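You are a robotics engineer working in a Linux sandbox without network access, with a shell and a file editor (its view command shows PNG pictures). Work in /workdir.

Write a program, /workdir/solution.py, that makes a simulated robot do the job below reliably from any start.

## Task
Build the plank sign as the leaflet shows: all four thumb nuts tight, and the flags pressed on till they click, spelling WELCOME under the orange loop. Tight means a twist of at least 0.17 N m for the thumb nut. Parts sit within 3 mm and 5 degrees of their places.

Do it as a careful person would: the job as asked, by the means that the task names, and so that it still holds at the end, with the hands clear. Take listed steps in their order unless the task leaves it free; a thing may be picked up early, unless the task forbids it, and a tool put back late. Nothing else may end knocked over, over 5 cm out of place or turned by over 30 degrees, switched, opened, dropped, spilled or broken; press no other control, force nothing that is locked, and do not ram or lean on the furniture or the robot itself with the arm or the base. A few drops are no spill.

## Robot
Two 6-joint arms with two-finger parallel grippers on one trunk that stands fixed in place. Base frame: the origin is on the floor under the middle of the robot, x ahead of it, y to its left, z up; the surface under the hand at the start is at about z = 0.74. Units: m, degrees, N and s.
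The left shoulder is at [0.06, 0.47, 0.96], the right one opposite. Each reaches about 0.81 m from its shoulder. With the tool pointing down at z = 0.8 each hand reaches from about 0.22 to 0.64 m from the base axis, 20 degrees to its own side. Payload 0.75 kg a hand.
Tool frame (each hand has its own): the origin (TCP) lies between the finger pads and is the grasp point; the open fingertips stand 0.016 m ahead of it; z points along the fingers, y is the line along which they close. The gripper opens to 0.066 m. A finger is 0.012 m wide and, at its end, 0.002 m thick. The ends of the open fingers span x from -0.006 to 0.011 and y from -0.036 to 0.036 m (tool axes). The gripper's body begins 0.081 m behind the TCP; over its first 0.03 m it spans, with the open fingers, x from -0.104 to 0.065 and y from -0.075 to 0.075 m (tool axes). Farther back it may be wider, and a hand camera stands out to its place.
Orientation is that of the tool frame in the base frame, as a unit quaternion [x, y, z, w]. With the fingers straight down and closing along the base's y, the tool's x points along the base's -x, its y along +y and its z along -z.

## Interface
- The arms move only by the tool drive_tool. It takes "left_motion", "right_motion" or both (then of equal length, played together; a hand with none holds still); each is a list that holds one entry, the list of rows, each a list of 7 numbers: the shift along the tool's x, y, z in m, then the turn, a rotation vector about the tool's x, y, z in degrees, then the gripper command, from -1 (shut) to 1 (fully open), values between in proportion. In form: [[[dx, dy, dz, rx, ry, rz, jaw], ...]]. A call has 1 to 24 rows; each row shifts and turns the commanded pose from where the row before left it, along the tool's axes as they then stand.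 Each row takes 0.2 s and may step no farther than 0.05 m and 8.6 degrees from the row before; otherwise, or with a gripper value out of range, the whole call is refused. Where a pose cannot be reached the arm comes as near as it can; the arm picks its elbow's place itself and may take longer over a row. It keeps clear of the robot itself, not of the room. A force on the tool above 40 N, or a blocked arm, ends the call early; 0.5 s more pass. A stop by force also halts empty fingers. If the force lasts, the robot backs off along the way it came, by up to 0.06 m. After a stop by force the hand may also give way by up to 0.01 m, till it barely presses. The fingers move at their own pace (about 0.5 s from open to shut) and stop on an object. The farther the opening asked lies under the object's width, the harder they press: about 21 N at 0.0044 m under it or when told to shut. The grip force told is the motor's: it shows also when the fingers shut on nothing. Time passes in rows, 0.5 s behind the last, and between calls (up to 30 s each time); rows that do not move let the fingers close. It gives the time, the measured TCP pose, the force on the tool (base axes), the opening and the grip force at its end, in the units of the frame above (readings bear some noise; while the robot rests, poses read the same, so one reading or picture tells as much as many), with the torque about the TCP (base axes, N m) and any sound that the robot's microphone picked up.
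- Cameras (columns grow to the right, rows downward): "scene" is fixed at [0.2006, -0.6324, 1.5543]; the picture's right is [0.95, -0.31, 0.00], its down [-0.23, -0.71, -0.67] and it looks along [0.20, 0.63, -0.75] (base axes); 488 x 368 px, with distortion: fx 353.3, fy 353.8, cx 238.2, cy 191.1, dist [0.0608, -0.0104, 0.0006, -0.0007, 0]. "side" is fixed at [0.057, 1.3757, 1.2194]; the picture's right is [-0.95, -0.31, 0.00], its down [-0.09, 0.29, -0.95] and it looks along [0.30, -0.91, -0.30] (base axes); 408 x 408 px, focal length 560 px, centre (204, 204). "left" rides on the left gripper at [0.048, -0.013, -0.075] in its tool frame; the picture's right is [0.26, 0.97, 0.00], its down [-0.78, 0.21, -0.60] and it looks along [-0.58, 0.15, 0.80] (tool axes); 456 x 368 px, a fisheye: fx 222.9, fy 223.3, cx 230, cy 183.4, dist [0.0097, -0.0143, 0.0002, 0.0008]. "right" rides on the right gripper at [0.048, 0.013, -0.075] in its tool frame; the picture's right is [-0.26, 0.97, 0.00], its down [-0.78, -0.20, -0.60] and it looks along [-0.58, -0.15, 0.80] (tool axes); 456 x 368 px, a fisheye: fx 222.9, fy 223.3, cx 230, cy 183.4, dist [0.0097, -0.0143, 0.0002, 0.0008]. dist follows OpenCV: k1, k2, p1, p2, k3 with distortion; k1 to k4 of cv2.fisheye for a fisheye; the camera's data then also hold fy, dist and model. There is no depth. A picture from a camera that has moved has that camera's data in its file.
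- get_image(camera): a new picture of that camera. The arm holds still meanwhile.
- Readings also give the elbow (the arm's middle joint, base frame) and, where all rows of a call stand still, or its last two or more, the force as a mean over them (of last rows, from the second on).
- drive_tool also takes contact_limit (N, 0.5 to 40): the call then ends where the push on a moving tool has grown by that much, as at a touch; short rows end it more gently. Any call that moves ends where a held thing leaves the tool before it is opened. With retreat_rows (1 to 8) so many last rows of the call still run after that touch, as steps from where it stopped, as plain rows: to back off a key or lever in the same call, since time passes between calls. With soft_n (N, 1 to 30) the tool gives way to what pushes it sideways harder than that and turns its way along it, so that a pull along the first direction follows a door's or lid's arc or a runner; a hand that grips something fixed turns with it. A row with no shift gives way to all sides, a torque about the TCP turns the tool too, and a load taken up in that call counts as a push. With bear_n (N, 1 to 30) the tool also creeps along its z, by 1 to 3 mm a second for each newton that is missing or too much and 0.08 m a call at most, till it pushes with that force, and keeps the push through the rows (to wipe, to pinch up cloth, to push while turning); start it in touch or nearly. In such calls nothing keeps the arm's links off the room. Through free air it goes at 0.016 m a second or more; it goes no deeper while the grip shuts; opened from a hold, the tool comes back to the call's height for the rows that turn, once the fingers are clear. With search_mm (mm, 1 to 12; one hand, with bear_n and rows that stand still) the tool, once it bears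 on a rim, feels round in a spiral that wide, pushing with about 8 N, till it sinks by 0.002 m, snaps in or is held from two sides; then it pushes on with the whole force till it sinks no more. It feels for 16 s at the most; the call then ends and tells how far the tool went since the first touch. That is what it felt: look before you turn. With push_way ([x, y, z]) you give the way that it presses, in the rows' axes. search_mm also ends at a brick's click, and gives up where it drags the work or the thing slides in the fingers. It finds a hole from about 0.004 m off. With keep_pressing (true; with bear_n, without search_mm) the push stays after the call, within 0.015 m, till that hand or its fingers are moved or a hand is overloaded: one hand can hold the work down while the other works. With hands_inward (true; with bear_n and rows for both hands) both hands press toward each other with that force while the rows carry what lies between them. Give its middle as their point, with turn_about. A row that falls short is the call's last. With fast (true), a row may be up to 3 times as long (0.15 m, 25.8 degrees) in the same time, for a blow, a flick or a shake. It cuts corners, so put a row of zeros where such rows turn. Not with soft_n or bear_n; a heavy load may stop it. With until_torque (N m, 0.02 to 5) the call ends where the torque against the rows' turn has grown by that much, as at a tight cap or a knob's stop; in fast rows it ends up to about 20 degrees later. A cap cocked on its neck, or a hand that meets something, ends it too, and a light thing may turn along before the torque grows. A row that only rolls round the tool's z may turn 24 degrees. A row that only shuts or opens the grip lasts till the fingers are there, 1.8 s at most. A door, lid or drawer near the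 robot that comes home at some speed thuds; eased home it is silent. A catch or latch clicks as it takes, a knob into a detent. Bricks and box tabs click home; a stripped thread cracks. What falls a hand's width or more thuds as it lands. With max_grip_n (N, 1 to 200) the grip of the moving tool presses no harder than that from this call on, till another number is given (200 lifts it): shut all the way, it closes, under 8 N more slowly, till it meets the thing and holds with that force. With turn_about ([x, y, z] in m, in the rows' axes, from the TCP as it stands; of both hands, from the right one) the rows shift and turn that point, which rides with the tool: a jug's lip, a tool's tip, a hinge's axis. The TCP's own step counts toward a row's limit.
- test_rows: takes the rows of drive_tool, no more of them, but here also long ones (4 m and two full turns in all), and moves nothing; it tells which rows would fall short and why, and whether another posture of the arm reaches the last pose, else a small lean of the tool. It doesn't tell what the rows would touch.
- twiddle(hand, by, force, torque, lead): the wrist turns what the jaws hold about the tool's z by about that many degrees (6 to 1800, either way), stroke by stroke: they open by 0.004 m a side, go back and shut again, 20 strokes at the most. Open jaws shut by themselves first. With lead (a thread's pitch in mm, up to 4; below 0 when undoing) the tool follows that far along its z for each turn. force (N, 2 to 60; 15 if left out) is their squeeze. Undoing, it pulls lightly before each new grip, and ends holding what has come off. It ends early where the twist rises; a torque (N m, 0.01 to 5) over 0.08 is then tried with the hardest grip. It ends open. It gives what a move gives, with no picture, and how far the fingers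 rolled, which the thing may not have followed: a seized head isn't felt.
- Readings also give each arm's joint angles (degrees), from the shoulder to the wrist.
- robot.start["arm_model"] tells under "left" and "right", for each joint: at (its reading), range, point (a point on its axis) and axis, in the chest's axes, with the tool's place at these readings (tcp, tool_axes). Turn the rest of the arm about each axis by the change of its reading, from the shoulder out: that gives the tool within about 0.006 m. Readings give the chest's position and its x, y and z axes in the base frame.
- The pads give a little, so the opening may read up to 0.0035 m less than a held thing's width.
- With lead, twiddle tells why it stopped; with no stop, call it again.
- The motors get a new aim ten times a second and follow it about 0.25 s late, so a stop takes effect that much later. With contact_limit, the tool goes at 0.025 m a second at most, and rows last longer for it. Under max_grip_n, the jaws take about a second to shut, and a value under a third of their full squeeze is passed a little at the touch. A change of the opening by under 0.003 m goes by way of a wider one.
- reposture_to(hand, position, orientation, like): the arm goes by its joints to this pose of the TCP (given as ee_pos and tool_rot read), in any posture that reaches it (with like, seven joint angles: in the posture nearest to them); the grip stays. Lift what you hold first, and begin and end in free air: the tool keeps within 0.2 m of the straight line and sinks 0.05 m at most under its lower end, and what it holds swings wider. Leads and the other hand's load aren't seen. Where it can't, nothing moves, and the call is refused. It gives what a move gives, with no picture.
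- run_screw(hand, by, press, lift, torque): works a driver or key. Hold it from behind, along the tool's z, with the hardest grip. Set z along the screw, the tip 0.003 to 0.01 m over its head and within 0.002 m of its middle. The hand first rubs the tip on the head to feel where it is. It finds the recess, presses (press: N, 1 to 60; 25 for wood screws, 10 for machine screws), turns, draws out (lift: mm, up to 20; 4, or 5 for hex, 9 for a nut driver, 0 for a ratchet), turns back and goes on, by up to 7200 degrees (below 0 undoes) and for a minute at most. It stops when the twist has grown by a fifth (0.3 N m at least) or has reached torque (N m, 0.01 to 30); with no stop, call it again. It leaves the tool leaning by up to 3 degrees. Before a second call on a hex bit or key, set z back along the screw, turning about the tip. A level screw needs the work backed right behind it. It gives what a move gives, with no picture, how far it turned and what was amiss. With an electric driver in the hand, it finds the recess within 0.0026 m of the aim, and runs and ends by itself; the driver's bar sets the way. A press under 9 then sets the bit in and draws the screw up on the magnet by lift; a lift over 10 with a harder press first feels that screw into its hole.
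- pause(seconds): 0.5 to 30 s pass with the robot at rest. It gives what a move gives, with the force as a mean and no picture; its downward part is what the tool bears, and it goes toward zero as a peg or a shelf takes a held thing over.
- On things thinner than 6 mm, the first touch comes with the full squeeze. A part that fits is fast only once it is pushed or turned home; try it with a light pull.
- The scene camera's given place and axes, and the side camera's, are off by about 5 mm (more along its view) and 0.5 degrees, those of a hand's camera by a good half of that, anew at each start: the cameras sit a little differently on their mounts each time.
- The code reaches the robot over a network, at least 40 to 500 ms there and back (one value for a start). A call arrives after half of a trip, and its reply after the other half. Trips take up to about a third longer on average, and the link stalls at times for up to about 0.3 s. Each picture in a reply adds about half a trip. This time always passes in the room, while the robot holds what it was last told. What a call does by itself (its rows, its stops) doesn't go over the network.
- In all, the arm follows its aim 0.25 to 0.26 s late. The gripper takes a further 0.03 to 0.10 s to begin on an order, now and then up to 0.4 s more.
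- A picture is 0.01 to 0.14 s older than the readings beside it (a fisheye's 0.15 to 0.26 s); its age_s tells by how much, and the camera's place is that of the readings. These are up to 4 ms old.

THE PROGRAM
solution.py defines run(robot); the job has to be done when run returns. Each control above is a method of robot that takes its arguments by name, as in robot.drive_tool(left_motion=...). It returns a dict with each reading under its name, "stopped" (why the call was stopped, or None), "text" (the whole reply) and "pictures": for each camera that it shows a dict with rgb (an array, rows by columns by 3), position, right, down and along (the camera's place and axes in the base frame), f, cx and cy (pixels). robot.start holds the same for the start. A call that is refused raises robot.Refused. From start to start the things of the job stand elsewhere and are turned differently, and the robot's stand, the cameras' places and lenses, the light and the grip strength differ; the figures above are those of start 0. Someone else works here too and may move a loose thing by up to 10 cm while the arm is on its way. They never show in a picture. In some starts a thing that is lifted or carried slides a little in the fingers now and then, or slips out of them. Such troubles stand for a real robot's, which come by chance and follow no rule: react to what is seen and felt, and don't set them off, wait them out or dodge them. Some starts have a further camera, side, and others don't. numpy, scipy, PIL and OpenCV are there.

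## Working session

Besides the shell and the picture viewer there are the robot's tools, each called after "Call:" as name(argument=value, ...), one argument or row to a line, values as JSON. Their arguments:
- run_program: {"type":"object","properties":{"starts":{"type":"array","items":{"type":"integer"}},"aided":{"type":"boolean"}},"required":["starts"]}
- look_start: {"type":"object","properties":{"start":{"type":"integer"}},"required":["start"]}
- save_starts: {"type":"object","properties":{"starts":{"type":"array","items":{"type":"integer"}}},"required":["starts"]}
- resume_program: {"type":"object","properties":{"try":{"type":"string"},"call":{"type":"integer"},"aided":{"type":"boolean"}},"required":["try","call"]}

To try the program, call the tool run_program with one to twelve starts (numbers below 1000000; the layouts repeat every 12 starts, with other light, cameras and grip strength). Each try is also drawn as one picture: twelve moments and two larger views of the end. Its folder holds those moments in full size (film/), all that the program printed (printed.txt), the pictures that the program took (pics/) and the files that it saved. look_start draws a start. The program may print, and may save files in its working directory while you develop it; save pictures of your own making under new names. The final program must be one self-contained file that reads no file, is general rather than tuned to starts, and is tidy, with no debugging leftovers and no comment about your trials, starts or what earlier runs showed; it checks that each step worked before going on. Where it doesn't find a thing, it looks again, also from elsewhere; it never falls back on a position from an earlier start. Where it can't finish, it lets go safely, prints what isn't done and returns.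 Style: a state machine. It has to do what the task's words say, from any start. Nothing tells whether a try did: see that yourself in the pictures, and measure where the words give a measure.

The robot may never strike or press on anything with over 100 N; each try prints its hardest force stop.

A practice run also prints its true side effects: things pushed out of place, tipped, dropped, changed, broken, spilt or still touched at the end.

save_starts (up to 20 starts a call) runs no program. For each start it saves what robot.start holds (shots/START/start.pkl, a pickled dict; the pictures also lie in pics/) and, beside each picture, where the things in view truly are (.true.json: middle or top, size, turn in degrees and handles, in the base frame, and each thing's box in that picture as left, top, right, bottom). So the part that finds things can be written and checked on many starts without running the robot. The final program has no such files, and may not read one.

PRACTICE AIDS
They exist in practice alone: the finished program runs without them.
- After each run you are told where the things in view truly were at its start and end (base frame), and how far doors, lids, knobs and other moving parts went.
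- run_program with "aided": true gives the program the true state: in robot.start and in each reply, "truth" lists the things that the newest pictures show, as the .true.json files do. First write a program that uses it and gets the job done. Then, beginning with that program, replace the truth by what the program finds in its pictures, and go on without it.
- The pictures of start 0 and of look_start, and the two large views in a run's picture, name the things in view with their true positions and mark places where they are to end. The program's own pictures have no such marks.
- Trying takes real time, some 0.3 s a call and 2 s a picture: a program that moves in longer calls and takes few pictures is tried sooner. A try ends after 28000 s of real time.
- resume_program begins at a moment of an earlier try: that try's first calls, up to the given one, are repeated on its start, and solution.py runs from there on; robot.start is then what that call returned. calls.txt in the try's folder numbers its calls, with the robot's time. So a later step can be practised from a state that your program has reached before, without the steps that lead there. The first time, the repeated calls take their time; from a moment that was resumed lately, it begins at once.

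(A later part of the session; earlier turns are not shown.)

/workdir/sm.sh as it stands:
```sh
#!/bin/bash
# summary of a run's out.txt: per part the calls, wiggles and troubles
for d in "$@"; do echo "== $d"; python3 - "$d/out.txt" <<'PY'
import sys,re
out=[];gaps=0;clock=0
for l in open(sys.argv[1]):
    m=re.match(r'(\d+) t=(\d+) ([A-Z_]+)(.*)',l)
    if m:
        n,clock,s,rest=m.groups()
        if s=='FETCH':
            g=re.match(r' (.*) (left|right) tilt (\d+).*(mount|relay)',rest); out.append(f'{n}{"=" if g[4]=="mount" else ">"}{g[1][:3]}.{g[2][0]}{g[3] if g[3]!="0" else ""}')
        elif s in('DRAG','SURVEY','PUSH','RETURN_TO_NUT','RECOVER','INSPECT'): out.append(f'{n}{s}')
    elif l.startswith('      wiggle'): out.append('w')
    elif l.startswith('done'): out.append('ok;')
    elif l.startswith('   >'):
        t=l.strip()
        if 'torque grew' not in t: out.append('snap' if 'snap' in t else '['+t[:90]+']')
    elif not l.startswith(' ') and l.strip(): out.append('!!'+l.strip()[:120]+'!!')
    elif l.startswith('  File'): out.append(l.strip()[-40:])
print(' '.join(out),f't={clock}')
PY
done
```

Call:
run_program(
  starts=[12,13,14,15,16,17,18,19,20,21,22,23],
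  aided=true,
)

```text
start 12: the program ran to its end; ended at 2671 s after 1208 calls; force stops 0; side effects: none; picture: runs/031_start12/film.png
truly, at the start (base frame, m): sign backing board middle [0.471, 0.174, 0.758], turned -89.0 degrees; purple plank middle [0.447, 0.467, 0.76], turned 0.0 degrees; black plank middle [0.455, 0.535, 0.764], turned 0.0 degrees; green plank middle [0.447, 0.399, 0.76], turned 0.0 degrees; end strap middle [0.372, 0.597, 0.758], turned -90.0 degrees; end strap middle [0.532, 0.597, 0.758], turned -90.0 degrees; thumb nut middle [0.384, -0.134, 0.75], turned -50.0 degrees; thumb nut middle [0.418, -0.025, 0.746], turned -91.0 degrees; thumb nut middle [0.402, -0.219, 0.75], turned -142.0 degrees; thumb nut middle [0.318, -0.167, 0.75], turned -176.0 degrees; orange letter flag middle [0.339, 0.089, 0.746], turned 107.0 degrees; cream letter flag middle [0.626, 0.09, 0.746], turned -93.0 degrees; purple letter flag middle [0.423, -0.368, 0.746], turned -102.0 degrees; green letter flag middle [0.537, -0.315, 0.746], turned 79.0 degrees; yellow letter flag middle [0.288, -0.353, 0.746], turned -90.0 degrees; pink letter flag middle [0.487, -0.101, 0.75], turned 134.0 degrees
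truly, at the end (base frame, m): sign backing board middle [0.333, 0.147, 0.758], turned -91.0 degrees; purple plank middle [0.354, 0.145, 0.758], turned 89.0 degrees; black plank middle [0.311, 0.138, 0.762], turned -91.0 degrees; green plank middle [0.271, 0.148, 0.758], turned 89.0 degrees; end strap middle [0.309, 0.003, 0.764], turned -91.0 degrees; end strap middle [0.315, 0.289, 0.764], turned -91.0 degrees; thumb nut middle [0.273, 0.291, 0.773], turned -20.0 degrees; thumb nut middle [0.357, 0.289, 0.773], turned -25.0 degrees; thumb nut middle [0.268, 0.005, 0.773], turned 38.0 degrees; thumb nut middle [0.352, 0.003, 0.773], turned 115.0 degrees; orange letter flag middle [0.31, 0.255, 0.768], turned -92.0 degrees; cream letter flag middle [0.307, 0.039, 0.768], turned -90.0 degrees; purple letter flag middle [0.309, 0.183, 0.768], turned -92.0 degrees; green letter flag middle [0.308, 0.147, 0.768], turned -91.0 degrees; yellow letter flag middle [0.308, 0.111, 0.768], turned -91.0 degrees; pink letter flag middle [0.307, 0.075, 0.768], turned -91.0 degrees
setbacks 0 todo 0

start 13: the program ran to its end; ended at 2620 s after 1282 calls; force stops 0; side effects: none; picture: runs/031_start13/film.png
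truly, at the start (base frame, m): sign backing board middle [0.481, 0.013, 0.758], turned -89.0 degrees; purple plank middle [0.454, 0.286, 0.76], turned 0.0 degrees; black plank middle [0.463, 0.354, 0.764], turned 0.0 degrees; green plank middle [0.454, 0.218, 0.76], turned 0.0 degrees; end strap middle [0.38, 0.417, 0.758], turned -90.0 degrees; end strap middle [0.54, 0.416, 0.758], turned -90.0 degrees; thumb nut middle [0.645, -0.102, 0.746], turned -152.0 degrees; thumb nut middle [0.296, 0.044, 0.746], turned 8.0 degrees; thumb nut middle [0.349, -0.314, 0.75], turned -152.0 degrees; thumb nut middle [0.413, -0.313, 0.75], turned -58.0 degrees; orange letter flag middle [0.555, -0.402, 0.75], turned -13.0 degrees; cream letter flag middle [0.486, -0.41, 0.75], turned -64.0 degrees; purple letter flag middle [0.503, -0.326, 0.75], turned -139.0 degrees; green letter flag middle [0.327, -0.238, 0.75], turned 144.0 degrees; yellow letter flag middle [0.613, -0.159, 0.746], turned -121.0 degrees; pink letter flag middle [0.309, -0.048, 0.746], turned 111.0 degrees
truly, at the end (base frame, m): sign backing board middle [0.331, -0.005, 0.758], turned -97.0 degrees; purple plank middle [0.352, -0.008, 0.758], turned 83.0 degrees; black plank middle [0.309, -0.01, 0.762], turned -97.0 degrees; green plank middle [0.27, 0.003, 0.758], turned 83.0 degrees; end strap middle [0.293, -0.144, 0.764], turned -96.0 degrees; end strap middle [0.328, 0.14, 0.764], turned -97.0 degrees; thumb nut middle [0.335, -0.149, 0.773], turned 30.0 degrees; thumb nut middle [0.286, 0.145, 0.773], turned 63.0 degrees; thumb nut middle [0.37, 0.135, 0.773], turned -163.0 degrees; thumb nut middle [0.251, -0.139, 0.773], turned 71.0 degrees; orange letter flag middle [0.32, 0.106, 0.768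], turned -98.0 degrees; cream letter flag middle [0.316, 0.07, 0.768], turned -97.0 degrees; purple letter flag middle [0.311, 0.034, 0.768], turned -97.0 degrees; green letter flag middle [0.307, -0.001, 0.768], turned -97.0 degrees; yellow letter flag middle [0.303, -0.037, 0.768], turned -97.0 degrees; pink letter flag middle [0.298, -0.073, 0.768], turned -97.0 degrees
setbacks 1 todo 0

start 14: the program ran to its end; ended at 1858 s after 958 calls; force stops 1, the hardest at 46 N; side effects: we strap is still touched; we nut is still touched; we strap does not stay where it was left; we low does not stay where it was left; we mid does not stay where it was left; picture: runs/031_start14/film.png
truly, at the start (base frame, m): sign backing board middle [0.454, 0.047, 0.758], turned -8.0 degrees; purple plank middle [0.464, 0.273, 0.76], turned -1.0 degrees; black plank middle [0.46, 0.528, 0.748], turned 168.0 degrees; green plank middle [0.462, 0.205, 0.76], turned -1.0 degrees; end strap middle [0.392, 0.405, 0.758], turned -91.0 degrees; end strap middle [0.552, 0.401, 0.758], turned -91.0 degrees; thumb nut middle [0.61, -0.158, 0.746], turned -37.0 degrees; thumb nut middle [0.406, -0.362, 0.75], turned 155.0 degrees; thumb nut middle [0.258, -0.055, 0.746], turned 19.0 degrees; thumb nut middle [0.317, -0.239, 0.75], turned 63.0 degrees; orange letter flag middle [0.331, -0.358, 0.75], turned -138.0 degrees; cream letter flag middle [0.464, -0.226, 0.75], turned -48.0 degrees; purple letter flag middle [0.519, -0.31, 0.75], turned -128.0 degrees; green letter flag middle [0.549, -0.388, 0.75], turned 50.0 degrees; yellow letter flag middle [0.28, -0.134, 0.746], turned -169.0 degrees; pink letter flag middle [0.396, -0.462, 0.746], turned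 -93.0 degrees
truly, at the end (base frame, m): sign backing board middle [0.348, -0.16, 0.779], turned 64.0 degrees; purple plank middle [0.33, -0.152, 0.776], turned 64.0 degrees; black plank middle [0.369, -0.162, 0.787], turned 64.0 degrees; green plank middle [0.403, -0.188, 0.79], turned 64.0 degrees; end strap middle [0.426, -0.041, 0.803], turned -116.0 degrees; end strap middle [0.303, -0.298, 0.776], turned 64.0 degrees; thumb nut middle [0.61, -0.158, 0.746], turned -37.0 degrees; thumb nut middle [0.264, -0.279, 0.777], turned -37.0 degrees; thumb nut middle [0.338, -0.316, 0.792], turned -119.0 degrees; thumb nut middle [0.333, -0.299, 0.751], turned -39.0 degrees; orange letter flag middle [0.341, -0.37, 0.75], turned -136.0 degrees; cream letter flag middle [0.469, -0.235, 0.75], turned -46.0 degrees; purple letter flag middle [0.527, -0.317, 0.75], turned -126.0 degrees; green letter flag middle [0.56, -0.394, 0.75], turned 52.0 degrees; yellow letter flag middle [0.373, -0.318, 0.75], turned -150.0 degrees; pink letter flag middle [0.396, -0.462, 0.746], turned -93.0 degrees
setbacks 5 todo 10

start 15: the program ran to its end; ended at 2979 s after 1350 calls; force stops 0; side effects: none; picture: runs/031_start15/film.png
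truly, at the start (base frame, m): sign backing board middle [0.495, 0.099, 0.758], turned -93.0 degrees; purple plank middle [0.438, 0.389, 0.76], turned -3.0 degrees; black plank middle [0.455, 0.589, 0.748], turned 0.0 degrees; green plank middle [0.435, 0.321, 0.76], turned -3.0 degrees; end strap middle [0.368, 0.522, 0.758], turned -93.0 degrees; end strap middle [0.528, 0.515, 0.758], turned -93.0 degrees; thumb nut middle [0.539, -0.344, 0.746], turned 10.0 degrees; thumb nut middle [0.37, -0.033, 0.746], turned -125.0 degrees; thumb nut middle [0.493, -0.25, 0.75], turned -90.0 degrees; thumb nut middle [0.355, 0.124, 0.746], turned -136.0 degrees; orange letter flag middle [0.264, -0.167, 0.746], turned 161.0 degrees; cream letter flag middle [0.312, -0.428, 0.746], turned -24.0 degrees; purple letter flag middle [0.635, -0.262, 0.746], turned 85.0 degrees; green letter flag middle [0.416, -0.402, 0.746], turned -129.0 degrees; yellow letter flag middle [0.377, -0.299, 0.75], turned 30.0 degrees; pink letter flag middle [0.339, 0.039, 0.746], turned 122.0 degrees
truly, at the end (base frame, m): sign backing board middle [0.371, 0.091, 0.758], turned -93.0 degrees; purple plank middle [0.393, 0.089, 0.758], turned 86.0 degrees; black plank middle [0.351, 0.084, 0.762], turned -93.0 degrees; green plank middle [0.309, 0.094, 0.758], turned -93.0 degrees; end strap middle [0.343, -0.05, 0.764], turned 87.0 degrees; end strap middle [0.359, 0.234, 0.764], turned -93.0 degrees; thumb nut middle [0.384, -0.053, 0.773], turned -168.0 degrees; thumb nut middle [0.317, 0.237, 0.773], turned -15.0 degrees; thumb nut middle [0.401, 0.233, 0.773], turned -46.0 degrees; thumb nut middle [0.3, -0.048, 0.773], turned -75.0 degrees; orange letter flag middle [0.354, 0.2,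 0.768], turned -94.0 degrees; cream letter flag middle [0.352, 0.164, 0.768], turned -94.0 degrees; purple letter flag middle [0.35, 0.128, 0.768], turned -93.0 degrees; green letter flag middle [0.348, 0.093, 0.768], turned -94.0 degrees; yellow letter flag middle [0.346, 0.056, 0.768], turned -93.0 degrees; pink letter flag middle [0.344, 0.021, 0.768], turned -93.0 degrees
setbacks 2 todo 0

start 16: the program ran to its end; ended at 2890 s after 1249 calls; force stops 0; side effects: none; picture: runs/031_start16/film.png
truly, at the start (base frame, m): sign backing board middle [0.545, 0.061, 0.758], turned -101.0 degrees; purple plank middle [0.497, 0.353, 0.76], turned 2.0 degrees; black plank middle [0.499, 0.566, 0.751], turned -166.0 degrees; green plank middle [0.499, 0.285, 0.76], turned 2.0 degrees; end strap middle [0.419, 0.481, 0.758], turned -88.0 degrees; end strap middle [0.579, 0.485, 0.758], turned -88.0 degrees; thumb nut middle [0.352, -0.419, 0.746], turned 176.0 degrees; thumb nut middle [0.635, -0.209, 0.75], turned -5.0 degrees; thumb nut middle [0.326, -0.361, 0.746], turned 51.0 degrees; thumb nut middle [0.368, -0.003, 0.746], turned 154.0 degrees; orange letter flag middle [0.58, -0.26, 0.75], turned -98.0 degrees; cream letter flag middle [0.467, -0.233, 0.75], turned -151.0 degrees; purple letter flag middle [0.617, -0.329, 0.75], turned 151.0 degrees; green letter flag middle [0.324, -0.093, 0.746], turned 130.0 degrees; yellow letter flag middle [0.378, -0.251, 0.75], turned 126.0 degrees; pink letter flag middle [0.49, -0.338, 0.75], turned -52.0 degrees
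truly, at the end (base frame, m): sign backing board middle [0.395, 0.041, 0.758], turned -93.0 degrees; purple plank middle [0.417, 0.039, 0.758], turned 86.0 degrees; black plank middle [0.374, 0.033, 0.762], turned -94.0 degrees; green plank middle [0.333, 0.044, 0.758], turned 87.0 degrees; end strap middle [0.367, -0.101, 0.764], turned 87.0 degrees; end strap middle [0.383, 0.184, 0.764], turned -93.0 degrees; thumb nut middle [0.341, 0.187, 0.773], turned -36.0 degrees; thumb nut middle [0.408, -0.104, 0.773], turned -111.0 degrees; thumb nut middle [0.324, -0.099, 0.773], turned -76.0 degrees; thumb nut middle [0.425, 0.182, 0.773], turned 139.0 degrees; orange letter flag middle [0.378, 0.149, 0.768], turned -94.0 degrees; cream letter flag middle [0.376, 0.114, 0.768], turned -94.0 degrees; purple letter flag middle [0.374, 0.078, 0.768], turned -94.0 degrees; green letter flag middle [0.372, 0.042, 0.768], turned -92.0 degrees; yellow letter flag middle [0.37, 0.006, 0.768], turned -93.0 degrees; pink letter flag middle [0.367, -0.03, 0.768], turned -93.0 degrees
setbacks 1 todo 0

start 17: the program ran to its end; ended at 636 s after 308 calls; force stops 0; side effects: we top is still touched; picture: runs/031_start17/film.png
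truly, at the start (base frame, m): sign backing board middle [0.481, 0.051, 0.758], turned 43.0 degrees; purple plank middle [0.473, 0.361, 0.76], turned 5.0 degrees; black plank middle [0.475, 0.43, 0.764], turned 5.0 degrees; green plank middle [0.479, 0.293, 0.76], turned 5.0 degrees; end strap middle [0.386, 0.483, 0.758], turned -85.0 degrees; end strap middle [0.545, 0.499, 0.758], turned -85.0 degrees; thumb nut middle [0.375, -0.347, 0.75], turned -66.0 degrees; thumb nut middle [0.556, -0.319, 0.75], turned -139.0 degrees; thumb nut middle [0.317, -0.22, 0.75], turned -58.0 degrees; thumb nut middle [0.397, -0.184, 0.75], turned 9.0 degrees; orange letter flag middle [0.446, -0.464, 0.746], turned -48.0 degrees; cream letter flag middle [0.45, -0.341, 0.75], turned -168.0 degrees; purple letter flag middle [0.468, -0.185, 0.75], turned 10.0 degrees; green letter flag middle [0.264, -0.157, 0.746], turned -154.0 degrees; yellow letter flag middle [0.483, -0.277, 0.75], turned -93.0 degrees; pink letter flag middle [0.304, -0.395, 0.746], turned -104.0 degrees
truly, at the end (base frame, m): sign backing board middle [0.343, 0.05, 0.758], turned 91.0 degrees; purple plank middle [0.369, 0.169, 0.774], turned 54.0 degrees; black plank middle [0.475, 0.429, 0.764], turned 5.0 degrees; green plank middle [0.48, 0.293, 0.76], turned 6.0 degrees; end strap middle [0.386, 0.483, 0.758], turned -85.0 degrees; end strap middle [0.545, 0.499, 0.758], turned -85.0 degrees; thumb nut middle [0.375, -0.347, 0.75], turned -66.0 degrees; thumb nut middle [0.556, -0.319, 0.75], turned -139.0 degrees; thumb nut middle [0.317, -0.22, 0.75], turned -58.0 degrees; thumb nut middle [0.397, -0.184, 0.75], turned 9.0 degrees; orange letter flag middle [0.446, -0.464, 0.746], turned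 -48.0 degrees; cream letter flag middle [0.45, -0.341, 0.75], turned -168.0 degrees; purple letter flag middle [0.468, -0.185, 0.75], turned 10.0 degrees; green letter flag middle [0.264, -0.157, 0.746], turned -154.0 degrees; yellow letter flag middle [0.483, -0.277, 0.75], turned -93.0 degrees; pink letter flag middle [0.304, -0.395, 0.746], turned -104.0 degrees
setbacks 5 todo 16

start 18: the program ran to its end; ended at 3309 s after 1444 calls; force stops 0; side effects: none; picture: runs/031_start18/film.png
truly, at the start (base frame, m): sign backing board middle [0.498, 0.109, 0.758], turned -91.0 degrees; purple plank middle [0.449, 0.406, 0.76], turned -5.0 degrees; black plank middle [0.463, 0.473, 0.764], turned -5.0 degrees; green plank middle [0.443, 0.338, 0.76], turned -5.0 degrees; end strap middle [0.384, 0.542, 0.758], turned -95.0 degrees; end strap middle [0.544, 0.529, 0.758], turned -95.0 degrees; thumb nut middle [0.386, -0.062, 0.746], turned 180.0 degrees; thumb nut middle [0.267, -0.364, 0.746], turned -16.0 degrees; thumb nut middle [0.348, 0.097, 0.746], turned 151.0 degrees; thumb nut middle [0.308, -0.053, 0.746], turned -70.0 degrees; orange letter flag middle [0.456, -0.26, 0.75], turned -63.0 degrees; cream letter flag middle [0.353, -0.153, 0.75], turned -86.0 degrees; purple letter flag middle [0.5, -0.189, 0.75], turned 145.0 degrees; green letter flag middle [0.387, -0.247, 0.75], turned 26.0 degrees; yellow letter flag middle [0.638, -0.089, 0.746], turned -44.0 degrees; pink letter flag middle [0.425, -0.398, 0.746], turned -29.0 degrees
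truly, at the end (base frame, m): sign backing board middle [0.38, 0.089, 0.758], turned -91.0 degrees; purple plank middle [0.402, 0.088, 0.758], turned 89.0 degrees; black plank middle [0.36, 0.081, 0.762], turned -91.0 degrees; green plank middle [0.319, 0.091, 0.758], turned 89.0 degrees; end strap middle [0.357, -0.053, 0.764], turned -91.0 degrees; end strap middle [0.362, 0.232, 0.764], turned -91.0 degrees; thumb nut middle [0.316, -0.053, 0.773], turned 0.0 degrees; thumb nut middle [0.4, -0.054, 0.773], turned -165.0 degrees; thumb nut middle [0.404, 0.232, 0.773], turned -163.0 degrees; thumb nut middle [0.32, 0.233, 0.773], turned -13.0 degrees; orange letter flag middle [0.359, 0.198, 0.768], turned -90.0 degrees; cream letter flag middle [0.358, 0.162, 0.768], turned -92.0 degrees; purple letter flag middle [0.357, 0.126, 0.768], turned -91.0 degrees; green letter flag middle [0.357, 0.09, 0.768], turned -90.0 degrees; yellow letter flag middle [0.638, -0.089, 0.746], turned -44.0 degrees; pink letter flag middle [0.425, -0.398, 0.746], turned -29.0 degrees
setbacks 2 todo 3

start 19: the program ran to its end; ended at 2944 s after 1411 calls; force stops 0; side effects: none; picture: runs/031_start19/film.png
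truly, at the start (base frame, m): sign backing board middle [0.495, 0.194, 0.758], turned -179.0 degrees; purple plank middle [0.43, 0.409, 0.76], turned 2.0 degrees; black plank middle [0.436, 0.478, 0.764], turned 2.0 degrees; green plank middle [0.432, 0.341, 0.76], turned 2.0 degrees; end strap middle [0.351, 0.537, 0.758], turned -88.0 degrees; end strap middle [0.511, 0.542, 0.758], turned -88.0 degrees; thumb nut middle [0.634, -0.086, 0.746], turned 24.0 degrees; thumb nut middle [0.382, -0.057, 0.746], turned -37.0 degrees; thumb nut middle [0.603, -0.038, 0.746], turned 153.0 degrees; thumb nut middle [0.412, -0.348, 0.746], turned 179.0 degrees; orange letter flag middle [0.483, 0.063, 0.746], turned 158.0 degrees; cream letter flag middle [0.285, -0.009, 0.746], turned 164.0 degrees; purple letter flag middle [0.457, -0.035, 0.746], turned -74.0 degrees; green letter flag middle [0.364, 0.064, 0.746], turned 172.0 degrees; yellow letter flag middle [0.27, -0.351, 0.746], turned -24.0 degrees; pink letter flag middle [0.378, -0.418, 0.746], turned -129.0 degrees
truly, at the end (base frame, m): sign backing board middle [0.353, 0.072, 0.758], turned -97.0 degrees; purple plank middle [0.374, 0.071, 0.758], turned 83.0 degrees; black plank middle [0.332, 0.067, 0.762], turned -97.0 degrees; green plank middle [0.292, 0.081, 0.758], turned 83.0 degrees; end strap middle [0.316, -0.066, 0.764], turned 83.0 degrees; end strap middle [0.35, 0.217, 0.764], turned -97.0 degrees; thumb nut middle [0.274, -0.062, 0.773], turned 135.0 degrees; thumb nut middle [0.392, 0.212, 0.773], turned 37.0 degrees; thumb nut middle [0.358, -0.072, 0.773], turned 31.0 degrees; thumb nut middle [0.308, 0.222, 0.773], turned -139.0 degrees; orange letter flag middle [0.343, 0.183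, 0.768], turned -96.0 degrees; cream letter flag middle [0.339, 0.147, 0.768], turned -98.0 degrees; purple letter flag middle [0.334, 0.111, 0.768], turned -97.0 degrees; green letter flag middle [0.33, 0.075, 0.768], turned -97.0 degrees; yellow letter flag middle [0.325, 0.04, 0.768], turned -96.0 degrees; pink letter flag middle [0.321, 0.004, 0.768], turned -97.0 degrees
setbacks 2 todo 0

start 20: the program ran to its end; ended at 2726 s after 1150 calls; force stops 0; side effects: none; picture: runs/031_start20/film.png
truly, at the start (base frame, m): sign backing board middle [0.484, 0.006, 0.758], turned -170.0 degrees; purple plank middle [0.429, 0.3, 0.76], turned -1.0 degrees; black plank middle [0.439, 0.368, 0.764], turned -1.0 degrees; green plank middle [0.427, 0.232, 0.76], turned -1.0 degrees; end strap middle [0.356, 0.432, 0.758], turned -91.0 degrees; end strap middle [0.516, 0.428, 0.758], turned -91.0 degrees; thumb nut middle [0.508, -0.256, 0.75], turned 45.0 degrees; thumb nut middle [0.544, -0.393, 0.75], turned 179.0 degrees; thumb nut middle [0.324, -0.232, 0.75], turned 150.0 degrees; thumb nut middle [0.477, -0.159, 0.746], turned 128.0 degrees; orange letter flag middle [0.356, -0.51, 0.746], turned -76.0 degrees; cream letter flag middle [0.441, -0.444, 0.746], turned 134.0 degrees; purple letter flag middle [0.699, -0.272, 0.746], turned -173.0 degrees; green letter flag middle [0.286, -0.469, 0.746], turned -146.0 degrees; yellow letter flag middle [0.279, -0.13, 0.746], turned -159.0 degrees; pink letter flag middle [0.383, -0.262, 0.75], turned 142.0 degrees
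truly, at the end (base frame, m): sign backing board middle [0.356, 0.022, 0.758], turned -99.0 degrees; purple plank middle [0.377, 0.018, 0.758], turned 81.0 degrees; black plank middle [0.334, 0.018, 0.762], turned -99.0 degrees; green plank middle [0.295, 0.032, 0.758], turned 81.0 degrees; end strap middle [0.314, -0.115, 0.764], turned 81.0 degrees; end strap middle [0.358, 0.167, 0.764], turned -99.0 degrees; thumb nut middle [0.399, 0.16, 0.773], turned 54.0 degrees; thumb nut middle [0.355, -0.122, 0.773], turned 145.0 degrees; thumb nut middle [0.272, -0.11, 0.773], turned -11.0 degrees; thumb nut middle [0.316, 0.173, 0.773], turned -138.0 degrees; orange letter flag middle [0.349, 0.133, 0.768], turned -100.0 degrees; cream letter flag middle [0.316, -0.08, 0.768], turned -98.0 degrees; purple letter flag middle [0.338, 0.062, 0.768], turned -99.0 degrees; green letter flag middle [0.332, 0.027, 0.768], turned -99.0 degrees; yellow letter flag middle [0.327, -0.009, 0.768], turned -99.0 degrees; pink letter flag middle [0.321, -0.045, 0.768], turned -99.0 degrees
setbacks 1 todo 0

start 21: the program ran to its end; ended at 2849 s after 1365 calls; force stops 0; side effects: none; picture: runs/031_start21/film.png
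truly, at the start (base frame, m): sign backing board middle [0.481, 0.09, 0.758], turned -85.0 degrees; purple plank middle [0.439, 0.405, 0.76], turned -8.0 degrees; black plank middle [0.457, 0.471, 0.764], turned -8.0 degrees; green plank middle [0.429, 0.338, 0.76], turned -8.0 degrees; end strap middle [0.383, 0.545, 0.758], turned -98.0 degrees; end strap middle [0.542, 0.522, 0.758], turned -98.0 degrees; thumb nut middle [0.335, -0.019, 0.746], turned 32.0 degrees; thumb nut middle [0.279, -0.39, 0.746], turned -70.0 degrees; thumb nut middle [0.609, -0.054, 0.746], turned 170.0 degrees; thumb nut middle [0.405, -0.294, 0.75], turned 127.0 degrees; orange letter flag middle [0.572, -0.268, 0.75], turned -3.0 degrees; cream letter flag middle [0.443, -0.205, 0.75], turned 131.0 degrees; purple letter flag middle [0.613, 0.092, 0.746], turned 20.0 degrees; green letter flag middle [0.412, -0.368, 0.746], turned 8.0 degrees; yellow letter flag middle [0.538, -0.206, 0.75], turned -14.0 degrees; pink letter flag middle [0.269, -0.162, 0.746], turned 46.0 degrees
truly, at the end (base frame, m): sign backing board middle [0.371, 0.115, 0.758], turned -94.0 degrees; purple plank middle [0.392, 0.113, 0.758], turned 86.0 degrees; black plank middle [0.35, 0.109, 0.762], turned -94.0 degrees; green plank middle [0.309, 0.119, 0.758], turned 86.0 degrees; end strap middle [0.34, -0.026, 0.764], turned 86.0 degrees; end strap middle [0.361, 0.259, 0.764], turned -94.0 degrees; thumb nut middle [0.319, 0.262, 0.773], turned 80.0 degrees; thumb nut middle [0.299, -0.023, 0.773], turned 168.0 degrees; thumb nut middle [0.383, -0.029, 0.773], turned -8.0 degrees; thumb nut middle [0.403, 0.256, 0.773], turned 134.0 degrees; orange letter flag middle [0.355, 0.225, 0.768],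 turned -95.0 degrees; cream letter flag middle [0.34, 0.01, 0.768], turned -93.0 degrees; purple letter flag middle [0.35, 0.153, 0.768], turned -95.0 degrees; green letter flag middle [0.347, 0.117, 0.768], turned -94.0 degrees; yellow letter flag middle [0.345, 0.081, 0.768], turned -93.0 degrees; pink letter flag middle [0.342, 0.045, 0.768], turned -94.0 degrees
setbacks 1 todo 0

start 22: the program ran to its end; ended at 2677 s after 1288 calls; force stops 0; side effects: none; picture: runs/031_start22/film.png
truly, at the start (base frame, m): sign backing board middle [0.481, 0.034, 0.758], turned -87.0 degrees; purple plank middle [0.47, 0.326, 0.76], turned 4.0 degrees; black plank middle [0.473, 0.395, 0.764], turned 4.0 degrees; green plank middle [0.475, 0.259, 0.76], turned 4.0 degrees; end strap middle [0.385, 0.45, 0.758], turned -86.0 degrees; end strap middle [0.545, 0.463, 0.758], turned -86.0 degrees; thumb nut middle [0.285, 0.081, 0.746], turned 135.0 degrees; thumb nut middle [0.275, -0.153, 0.746], turned -79.0 degrees; thumb nut middle [0.393, -0.322, 0.75], turned -35.0 degrees; thumb nut middle [0.452, -0.32, 0.75], turned -29.0 degrees; orange letter flag middle [0.624, -0.155, 0.746], turned 23.0 degrees; cream letter flag middle [0.645, -0.256, 0.746], turned -25.0 degrees; purple letter flag middle [0.63, -0.087, 0.746], turned 141.0 degrees; green letter flag middle [0.298, -0.475, 0.746], turned 8.0 degrees; yellow letter flag middle [0.346, 0.009, 0.746], turned -12.0 degrees; pink letter flag middle [0.339, -0.167, 0.746], turned -90.0 degrees
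truly, at the end (base frame, m): sign backing board middle [0.35, 0.026, 0.758], turned -90.0 degrees; purple plank middle [0.371, 0.025, 0.758], turned 90.0 degrees; black plank middle [0.329, 0.018, 0.762], turned -90.0 degrees; green plank middle [0.288, 0.026, 0.758], turned 90.0 degrees; end strap middle [0.329, -0.118, 0.764], turned 90.0 degrees; end strap middle [0.329, 0.169, 0.764], turned -90.0 degrees; thumb nut middle [0.287, 0.169, 0.773], turned -84.0 degrees; thumb nut middle [0.371, 0.169, 0.773], turned -12.0 degrees; thumb nut middle [0.287, -0.117, 0.773], turned 153.0 degrees; thumb nut middle [0.371, -0.117, 0.773], turned -117.0 degrees; orange letter flag middle [0.326, 0.135, 0.768], turned -90.0 degrees; cream letter flag middle [0.645, -0.256, 0.746], turned -25.0 degrees; purple letter flag middle [0.647, -0.005, 0.746], turned 134.0 degrees; green letter flag middle [0.298, -0.475, 0.746], turned 8.0 degrees; yellow letter flag middle [0.338, -0.246, 0.75], turned -42.0 degrees; pink letter flag middle [0.399, -0.245, 0.75], turned -145.0 degrees
setbacks 5 todo 5

start 23: the program ran to its end; ended at 2012 s after 932 calls; force stops 0; side effects: none; picture: runs/031_start23/film.png
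truly, at the start (base frame, m): sign backing board middle [0.489, 0.045, 0.758], turned 1.0 degrees; purple plank middle [0.449, 0.268, 0.76], turned 9.0 degrees; black plank middle [0.447, 0.337, 0.764], turned 9.0 degrees; green plank middle [0.459, 0.201, 0.76], turned 9.0 degrees; end strap middle [0.355, 0.385, 0.758], turned -81.0 degrees; end strap middle [0.513, 0.409, 0.758], turned -81.0 degrees; thumb nut middle [0.267, -0.393, 0.746], turned 24.0 degrees; thumb nut middle [0.257, -0.228, 0.746], turned 110.0 degrees; thumb nut middle [0.57, -0.211, 0.75], turned 57.0 degrees; thumb nut middle [0.612, -0.157, 0.746], turned 137.0 degrees; orange letter flag middle [0.545, -0.469, 0.746], turned 45.0 degrees; cream letter flag middle [0.529, -0.317, 0.75], turned 56.0 degrees; purple letter flag middle [0.509, -0.125, 0.746], turned 24.0 degrees; green letter flag middle [0.338, -0.087, 0.746], turned -31.0 degrees; yellow letter flag middle [0.334, -0.451, 0.746], turned 66.0 degrees; pink letter flag middle [0.374, -0.324, 0.75], turned -176.0 degrees
truly, at the end (base frame, m): sign backing board middle [0.319, -0.026, 0.758], turned 88.0 degrees; purple plank middle [0.298, -0.026, 0.758], turned 88.0 degrees; black plank middle [0.339, -0.018, 0.762], turned 88.0 degrees; green plank middle [0.381, -0.028, 0.758], turned 88.0 degrees; end strap middle [0.343, 0.117, 0.764], turned -92.0 degrees; end strap middle [0.334, -0.169, 0.764], turned 88.0 degrees; thumb nut middle [0.293, -0.168, 0.773], turned -123.0 degrees; thumb nut middle [0.3, -0.022, 0.768], turned 21.0 degrees; thumb nut middle [0.376, -0.171, 0.773], turned -139.0 degrees; thumb nut middle [0.612, -0.157, 0.746], turned 137.0 degrees; orange letter flag middle [0.545, -0.469,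 0.746], turned 45.0 degrees; cream letter flag middle [0.53, -0.317, 0.75], turned 56.0 degrees; purple letter flag middle [0.509, -0.125, 0.746], turned 24.0 degrees; green letter flag middle [0.461, -0.168, 0.746], turned -44.0 degrees; yellow letter flag middle [0.334, -0.451, 0.746], turned 66.0 degrees; pink letter flag middle [0.374, -0.324, 0.75], turned -176.0 degrees
setbacks 5 todo 9
```

```bash
cd /workdir; ./sm.sh runs/031_start{12..23} | sed 's/ \[>[0-9]* heard: snap |\]/ snap/g' | cut -c1-1500
```

```text
== runs/031_start12
0SURVEY 44>W.l24 56>nut.r8 68DRAG 81DRAG 95=pur.l w ok; 151>bla.l 163=bla.l w ok; 226=gre.l w ok; 286=str.l w ok; 312=str.l w ok; 335>nut.r8 346=nut.l w [>448  | stopped in row 13 (left hand): the held thing left the tool; the commanded pose is] ok; 469>nut.r8 481=nut.l w [>565  | stopped in row 24 (left hand): the held thing left the tool; the commanded pose is] ok; 590=nut.r w [>695  | stopped in row 12 (right hand): the held thing left the tool; the commanded pose i] ok; 723DRAG 735=nut.r w ok; 862>W.r16 874=W.l w snap ok; 914>E.r16 927=E.l w snap ok; 961>L.r16 974=L.l w snap ok; 1018>C.r16 1031=C.l w snap ok; 1074>O.r16 1085=O.l w snap ok; 1118=M.r8 w snap ok; 1157>E.l48 1171=E.l w snap ok; 1201INSPECT !!the sign is built!! t=2665
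== runs/031_start13
0SURVEY 44>M.r 54>nut.r8 66DRAG 79DRAG 93=pur.l w ok; 126=bla.l w ok; 171=gre.l w ok; 233=str.l w ok; 261>str.l8 274=str.r w ok; 298>nut.r8 309=nut.l w [>403  | stopped in row 13 (left hand): the held thing left the tool; the commanded pose is] ok; 427>nut.r8 439=nut.l w ok; 556=nut.r w ok; 678>nut.r37 688=nut.r w w ok; 853>W.r8 865=W.l w snap ok; 909=E.r16 w snap ok; 957=L.r8 w snap ok; 1004>C.r16 1019=C.r w snap ok; 1066>O.r24 1086=O.r w snap ok; 1137=M.r !!fetch: the M is not where it was!! 1140RECOVER 1144SURVEY 1185=M.r8 w snap ok; 1234=E.r16 w snap ok; 1275INSPECT !!the sign is built!! t=2616
== runs/031_start14
0SURVEY 44>O.r 54>nut.r 66DRAG 81DRAG 95DRAG 110DRAG 125DRAG 142DRAG 154=pur.l w ok; 214=bla.l w ok; 264=gre.l w w ok; 362>str.l 375=str.r w ok; 405=str.l w ok; 429=nut.r w [>535  | stopped in row 10 (right hand): the held thing left the tool; the commanded pose i] ok; 582=nut.r w [>691  | stopped in row 14 (right hand): the held thing left the tool; the commanded pose i] !!tighten: the nut is not on its stud!! 695RECOVER 701SURVEY 742>nut.r [>751  | stopped in row 11 (right hand): the held thing left the tool; the commanded pose i] !!relay: stopped in row 11 (right hand): the held thing left the tool; the commanded pose is now the measured one!! 751RECOVER 757SURVEY 798RETURN_TO_NUT [>818  | stopped in row 16 (right hand): the held thing left the tool; the commanded pose i] !!tighten: the board is not where it was!! 822RECOVER 828SURVEY 869>nut.r [>877  | stopped in row 12 (right hand): the held thing left the tool; the commanded pose i] !!relay: stopped in row 12 (right hand): the held thing left the tool; the commanded pose is now the measured one!! 877RECOVER 883SURVEY 924>O.r 938>nut.r16 949>nut.r [>958  | stopped in row 14 (right hand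): the force on the tool passed its limit at 46 N (th] !!relay: stopped in row 14 (right hand): the force on the tool passed its limit at 46 N (the readings are from after the s!! 958RECOVER t=1858
== runs/031_start15
0SURVEY 44>M.r8 53>nut.r 65>nut.l24 76DRAG 88DRAG 101=pur.l w ok; 147=bla.l w ok; 188=gre.l [>223  | stopped in row 7 (left hand): the held thing left the tool; the commanded pose is ] !!thread: stopped in row 7 (left hand): the held thing left the tool; the commanded pose is now the measured one!! 223RECOVER 230SURVEY 271=gre.l8 [>282  | stopped in row 23 (left hand): the held thing left the tool; the commanded pose is] !!present: stopped in row 23 (left hand): the held thing left the tool; the commanded pose is now the measured one!! 282RECOVER 288SURVEY 329=gre.l8 w w ok; 384=str.l w ok; 411=str.l16 w ok; 435>nut.r 447=nut.l w ok; 549>nut.r 561=nut.l w ok; 666=nut.r w w w [>817  | stopped in row 22 (right hand): the held thing left the tool; the commanded pose i] ok; 839=nut.r w w [>973  | stopped in row 7 (right hand): the held thing left the tool; the commanded pose is] ok; 998>W.r 1012=W.l w snap ok; 1046>E.r 1057=E.l w snap ok; 1098>L.r16 1114=L.l w snap ok; 1156>C.r 1170=C.l w snap [>1206 heard: pop |] ok; 1210>O.r 1221=O.l w snap ok; 1259=M.r8 snap w ok; 1294=E.r w snap [>1339 heard: pop |] ok; 1343INSPECT !!the sign is built!! t=2973
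== runs/031_start16
0SURVEY 44>C.r 58>nut.r8 71DRAG 89DRAG 106=pur.l w w ok; 182=bla.l w ok; 231=gre.l w w ok; 296=str.l w w ok; 332>str.l 343=str.r w ok; 369>nut.r 381=nut.l w ok; 489>nut.r 501=nut.l w [>585  | stopped in row 10 (left hand): the held thing left the tool; the commanded pose is] ok; 607=nut.r w [>723  | stopped in row 13 (right hand): the held thing left the tool; the commanded pose i] ok; 746>nut.r24 757=nut.r w !!run_down: the nut is not on its stud!! 849RECOVER 854SURVEY 895RETURN_TO_NUT [>919  | stopped in row 9 (right hand): the held thing left the tool; the commanded pose is] ok; 940>W.r8 951=W.l w snap ok; 989>E.r 999=E.l w snap ok; 1031>L.r8 1046=L.l w snap ok; 1081=C.r16 w snap ok; 1133=O.r8 w snap ok; 1166=M.r w snap ok; 1208=E.r w snap ok; 1242INSPECT !!the sign is built!! t=2884
== runs/031_start17
0SURVEY 44DRAG 59DRAG 73DRAG 87=pur.l [>95  | stopped in row 16 (left hand): the held thing left the tool; the commanded pose is ] !!present: stopped in row 16 (left hand): the held thing left the tool; the commanded pose is now the measured one!! 95RECOVER 101SURVEY 142=pur.l !!fetch: the fingers missed the purple plank!! 150RECOVER 153SURVEY 194=pur.l8 !!fetch: the fingers missed the purple plank!! 202RECOVER 206SURVEY 247=pur.l8 !!fetch: the fingers missed the purple plank!! 255RECOVER 259SURVEY 300=pur.l !!fetch: the fingers missed the purple plank!! 308RECOVER t=636
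== runs/031_start18
0SURVEY !!survey: not all parts are to be seen!! 44RECOVER 47SURVEY 88>nut.r 99>nut.r 110>nut.r24 122DRAG 137DRAG 153=pur.l w w ok; 253>bla.l 265=bla.l w ok; 326=gre.l w w ok; 404=str.l w ok; 432>str.l 444=str.r w ok; 485>nut.r 496=nut.l w [>596  | stopped in row 9 (left hand): the held thing left the tool; the commanded pose is ] ok; 621>nut.r 634=nut.l w w !!run_down: the nut is not on its stud!! 746RECOVER 751SURVEY 792RETURN_TO_NUT [>815  | stopped in row 11 (left hand): the held thing left the tool; the commanded pose is] ok; 838=nut.r w ok; 981>nut.r8 993=nut.r w [>1103  | stopped in row 19 (right hand): the held thing left the tool; the commanded pose ] ok; 1123>W.r 1135=W.l w snap ok; 1205>E.r 1216=E.l w snap ok; 1267>L.r 1278=L.l w snap ok; 1324=C.r16 snap w ok; 1367DRAG 1381DRAG 1396DRAG 1407DRAG 1419DRAG 1432DRAG t=3308
== runs/031_start19
0SURVEY 44>C.r16 58>L.r16 68>W.l31 !!fetch: the W is not where it was!! 71RECOVER 74SURVEY 115>E.r 127>W.r24 140>nut.r 153DRAG 167DRAG 180DRAG 201=pur.l w ok; 242>bla.l 252=bla.l w w w ok; 330=gre.l w w ok; 381=str.l w w ok; 419=str.l16 w ok; 451>nut.r 464=nut.l w [>558  | stopped in row 20 (left hand): the held thing left the tool; the commanded pose is] ok; 580>nut.r 594=nut.l w ok; 704>nut.r37 721=nut.r w !!tighten: the nut is not on its stud!! 792RECOVER 798SURVEY 839RETURN_TO_NUT [>878  | stopped in row 18 (right hand): the held thing left the tool; the commanded pose i] ok; 902>nut.r37 913=nut.r w [>1018  | stopped in row 10 (right hand): the held thing left the tool; the commanded pose ] ok; 1051>W.r 1060=W.l w snap ok; 1099>E.r 1115=E.l w snap ok; 1145>L.r 1159=L.l w snap ok; 1198=C.r16 w snap ok; 1250=O.r8 snap w ok; 1303=M.r w snap ok; 1345=E.r w snap [>1400 heard: pop |] snap ok; 1404INSPECT !!the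 sign is built!! t=2939
== runs/031_start20
0SURVEY 44>O.r 53DRAG 66DRAG 82DRAG 96=pur.l w !!thread: the board is not where it was!! 131RECOVER 136SURVEY ok; 181=bla.l w ok; 218=gre.l w ok; 271=str.l w ok; 299>str.l 310=str.r w ok; 337>nut.r 346=nut.l w [>446  | stopped in row 13 (left hand): the held thing left the tool; the commanded pose is] ok; 465>nut.r 477=nut.l w [>567  | stopped in row 12 (left hand): the held thing left the tool; the commanded pose is] ok; 589=nut.r w [>681  | stopped in row 13 (right hand): the held thing left the tool; the commanded pose i] ok; 711=nut.r w ok; 817>W.r 827=W.l w snap ok; 864>E.r 879=E.l w snap ok; 917>L.r31 928=L.l w snap ok; 965>C.r8 976=C.r8 w snap ok; 1014=O.r w snap ok; 1043=M.r w snap ok; 1094>E.r 1107=E.r w snap ok; 1143INSPECT !!the sign is built!! t=2720
== runs/031_start21
0SURVEY 44>E.r16 57>nut.r 70DRAG 83DRAG 99=pur.l w w ok; 161>bla.l 171=bla.l w ok; 219=gre.l w ok; 283=str.l w ok; 311=str.l16 w ok; 346>nut.r 359=nut.l w [>477  | stopped in row 11 (left hand): the held thing left the tool; the commanded pose is] ok; 504>nut.r 518=nut.l w ok; 621>nut.r8 631=nut.r w w [>768  | stopped in row 13 (right hand): the held thing left the tool; the commanded pose i] ok; 791>nut.r37 802=nut.r w [>900  | stopped in row 9 (right hand): the held thing left the tool; the commanded pose is] ok; 938>W.r8 951=W.l w snap ok; 988>E.r 1001=E.l w snap ok; 1046>L.l37 1060=L.l w snap ok; 1101>C.r 1113=C.l w snap ok; 1151>O.r 1167=O.l w snap ok; 1197>M.r 1210=M.l !!present: the M does not sit in the hand as it should!! 1223RECOVER 1234SURVEY 1275=M.l8 snap w ok; 1313=E.r w snap [>1354 heard: pop |] snap ok; 1358INSPECT !!the sign is built!! t=2844
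== runs/031_start22
0SURVEY 44>O.r8 58>nut.l 71DRAG 84>M.r 94>nut.r 105DRAG 122DRAG 137=pur.l w ok; 191=bla.l w ok; 246=gre.l w ok; 301=str.l w w w w ok; 359>str.l 369=str.r w ok; 396=nut.l w ok; 510>nut.r 521=nut.l [>532  | stopped in row 11 (left hand): the held thing left the tool; the commanded pose is] !!present: stopped in row 11 (left hand): the held thing left the tool; the commanded pose is now the measured one!! 532RECOVER 538SURVEY 579=nut.l w [>678  | stopped in row 10 (left hand): the held thing left the tool; the commanded pose is] ok; 700=nut.r w w [>829  | stopped in row 7 (right hand): the held thing left the tool; the commanded pose is] ok; 849=nut.r w [>933  | stopped in row 24 (right hand): the held thing left the tool; the commanded pose i] ok; 957>W.r24 968=W.l w snap [>1000 heard: pop |] ok; 1004>E.r8 1018=E.l w snap ok; 1072>L.r37 !!fetch: the L is not where it was!! 1075RECOVER 1078SURVEY 1119DRAG 1130DRAG 1143DRAG 1154DRAG 1165DRAG 1177DRAG 1189DRAG !!choose: no hand has a way to go on with the L!! 1200RECOVER 1203SURVEY !!choose: no hand has a way to go on with the L!! 1244RECOVER 1247SURVEY !!choose: no hand has a way to go on with the L!! 1288RECOVER t=2677
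== runs/031_start23
0SURVEY 44>C.r !!fetch: the C is not where it was!! 46RECOVER 49SURVEY 90>C.r 99DRAG 112DRAG 125DRAG 136DRAG 151=pur.l w ok; 209=bla.l w w ok; 304=gre.l8 w w w ok; 396>str.l8 408=str.r w ok; 435=str.l w ok; 461=nut.r [>471  | stopped in row 24 (right hand): the held thing left the tool; the commanded pose i] !!present: stopped in row 24 (right hand): the held thing left the tool; the commanded pose is now the measured one!! 471RECOVER 477SURVEY 518=nut.r w !!thread: the nut does not go on!! 582RECOVER 590SURVEY 631=nut.r w ok; 751>nut.r16 760=nut.r w ok; 867>nut.l16 !!fetch: the nut is not where it was!! 870RECOVER 873SURVEY 914>nut.r 924=nut.l [>932  | stopped in row 8 (left hand): the held thing left the tool; the commanded pose is ] !!present: stopped in row 8 (left hand): the held thing left the tool; the commanded pose is now the measured one!! 932RECOVER t=2012
```

```bash
cd /workdir; ls; wc -l src/*; ls runs | tail -30; cat build.sh; cat v/conf.json
```

```text
__pycache__
build.sh
cal1.py
cal2.py
cal3.py
cal4.py
cal5.py
cases.py
dev.py
e1.py
ed.py
f.sh
fing.py
geo1.py
geo2.py
geo3.py
geo4.py
geo5.py
j1.py
j2.py
lay.py
lg.py
mock.py
mont.py
old
pics
rect.py
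redo.py
runs
seg.sh
shots
sm.sh
solution.py
src
start0
t1.py
t2.py
t3.py
t4.py
t5.py
t6.py
t7.py
v
w1.py
w10.py
w11.py
w12.py
w13.py
w14.py
w15.py
w16.py
w17.py
w18.py
w19.py
w2.py
w20.py
w21.py
w22.py
w23.py
w24.py
w25.py
w26.py
w27.py
w3.py
w4.py
w5.py
w6.py
w7.py
w8.py
w9.py
   311 src/arm.py
    92 src/calib.py
    85 src/cam.py
   101 src/drag.py
   131 src/find.py
   332 src/fit.py
     6 src/head.txt
   493 src/job.py
   107 src/kin.py
   178 src/plan.py
   123 src/scene.py
    58 src/shapes.py
   114 src/x.py
  2131 total
023_start6
024_start1
024_start3
024_start5
024_start6
025_start3
026_start3
027_start1
027_start5
027_start6
028_start1
028_start3
028_start5
029_start0
029_start3
029_start4
029_start6
030_start12
031_start12
031_start13
031_start14
031_start15
031_start16
031_start17
031_start18
031_start19
031_start20
031_start21
031_start22
031_start23
#!/bin/bash
# ./build.sh [harness]: joins the sources into solution.py
cd /workdir; python3 - "$@" <<'PY'
import sys
parts=[open(f'src/{f}.py').read() for f in 'kin shapes cam fit arm calib find scene plan drag job'.split()]
imports=['from collections import namedtuple','','import cv2','import numpy as np','from scipy.optimize import linear_sum_assignment','from scipy.spatial.transform import Rotation as Rot']
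body=['\n'.join(l for l in p.split('\n') if not l.startswith(('import ','from '))).strip('\n') for p in parts]
head=open('src/head.txt').read()
text=head+'\n'.join(imports)+'\n\n'+'\n\n\n'.join(body)+'\n'
for f in sys.argv[1:]: text+='\n\n'+open(f'src/{f}.py').read()
open('solution.py','w').write(text)
PY
python3 -m py_compile solution.py
{"setbacks":4,"wall":3000}
```

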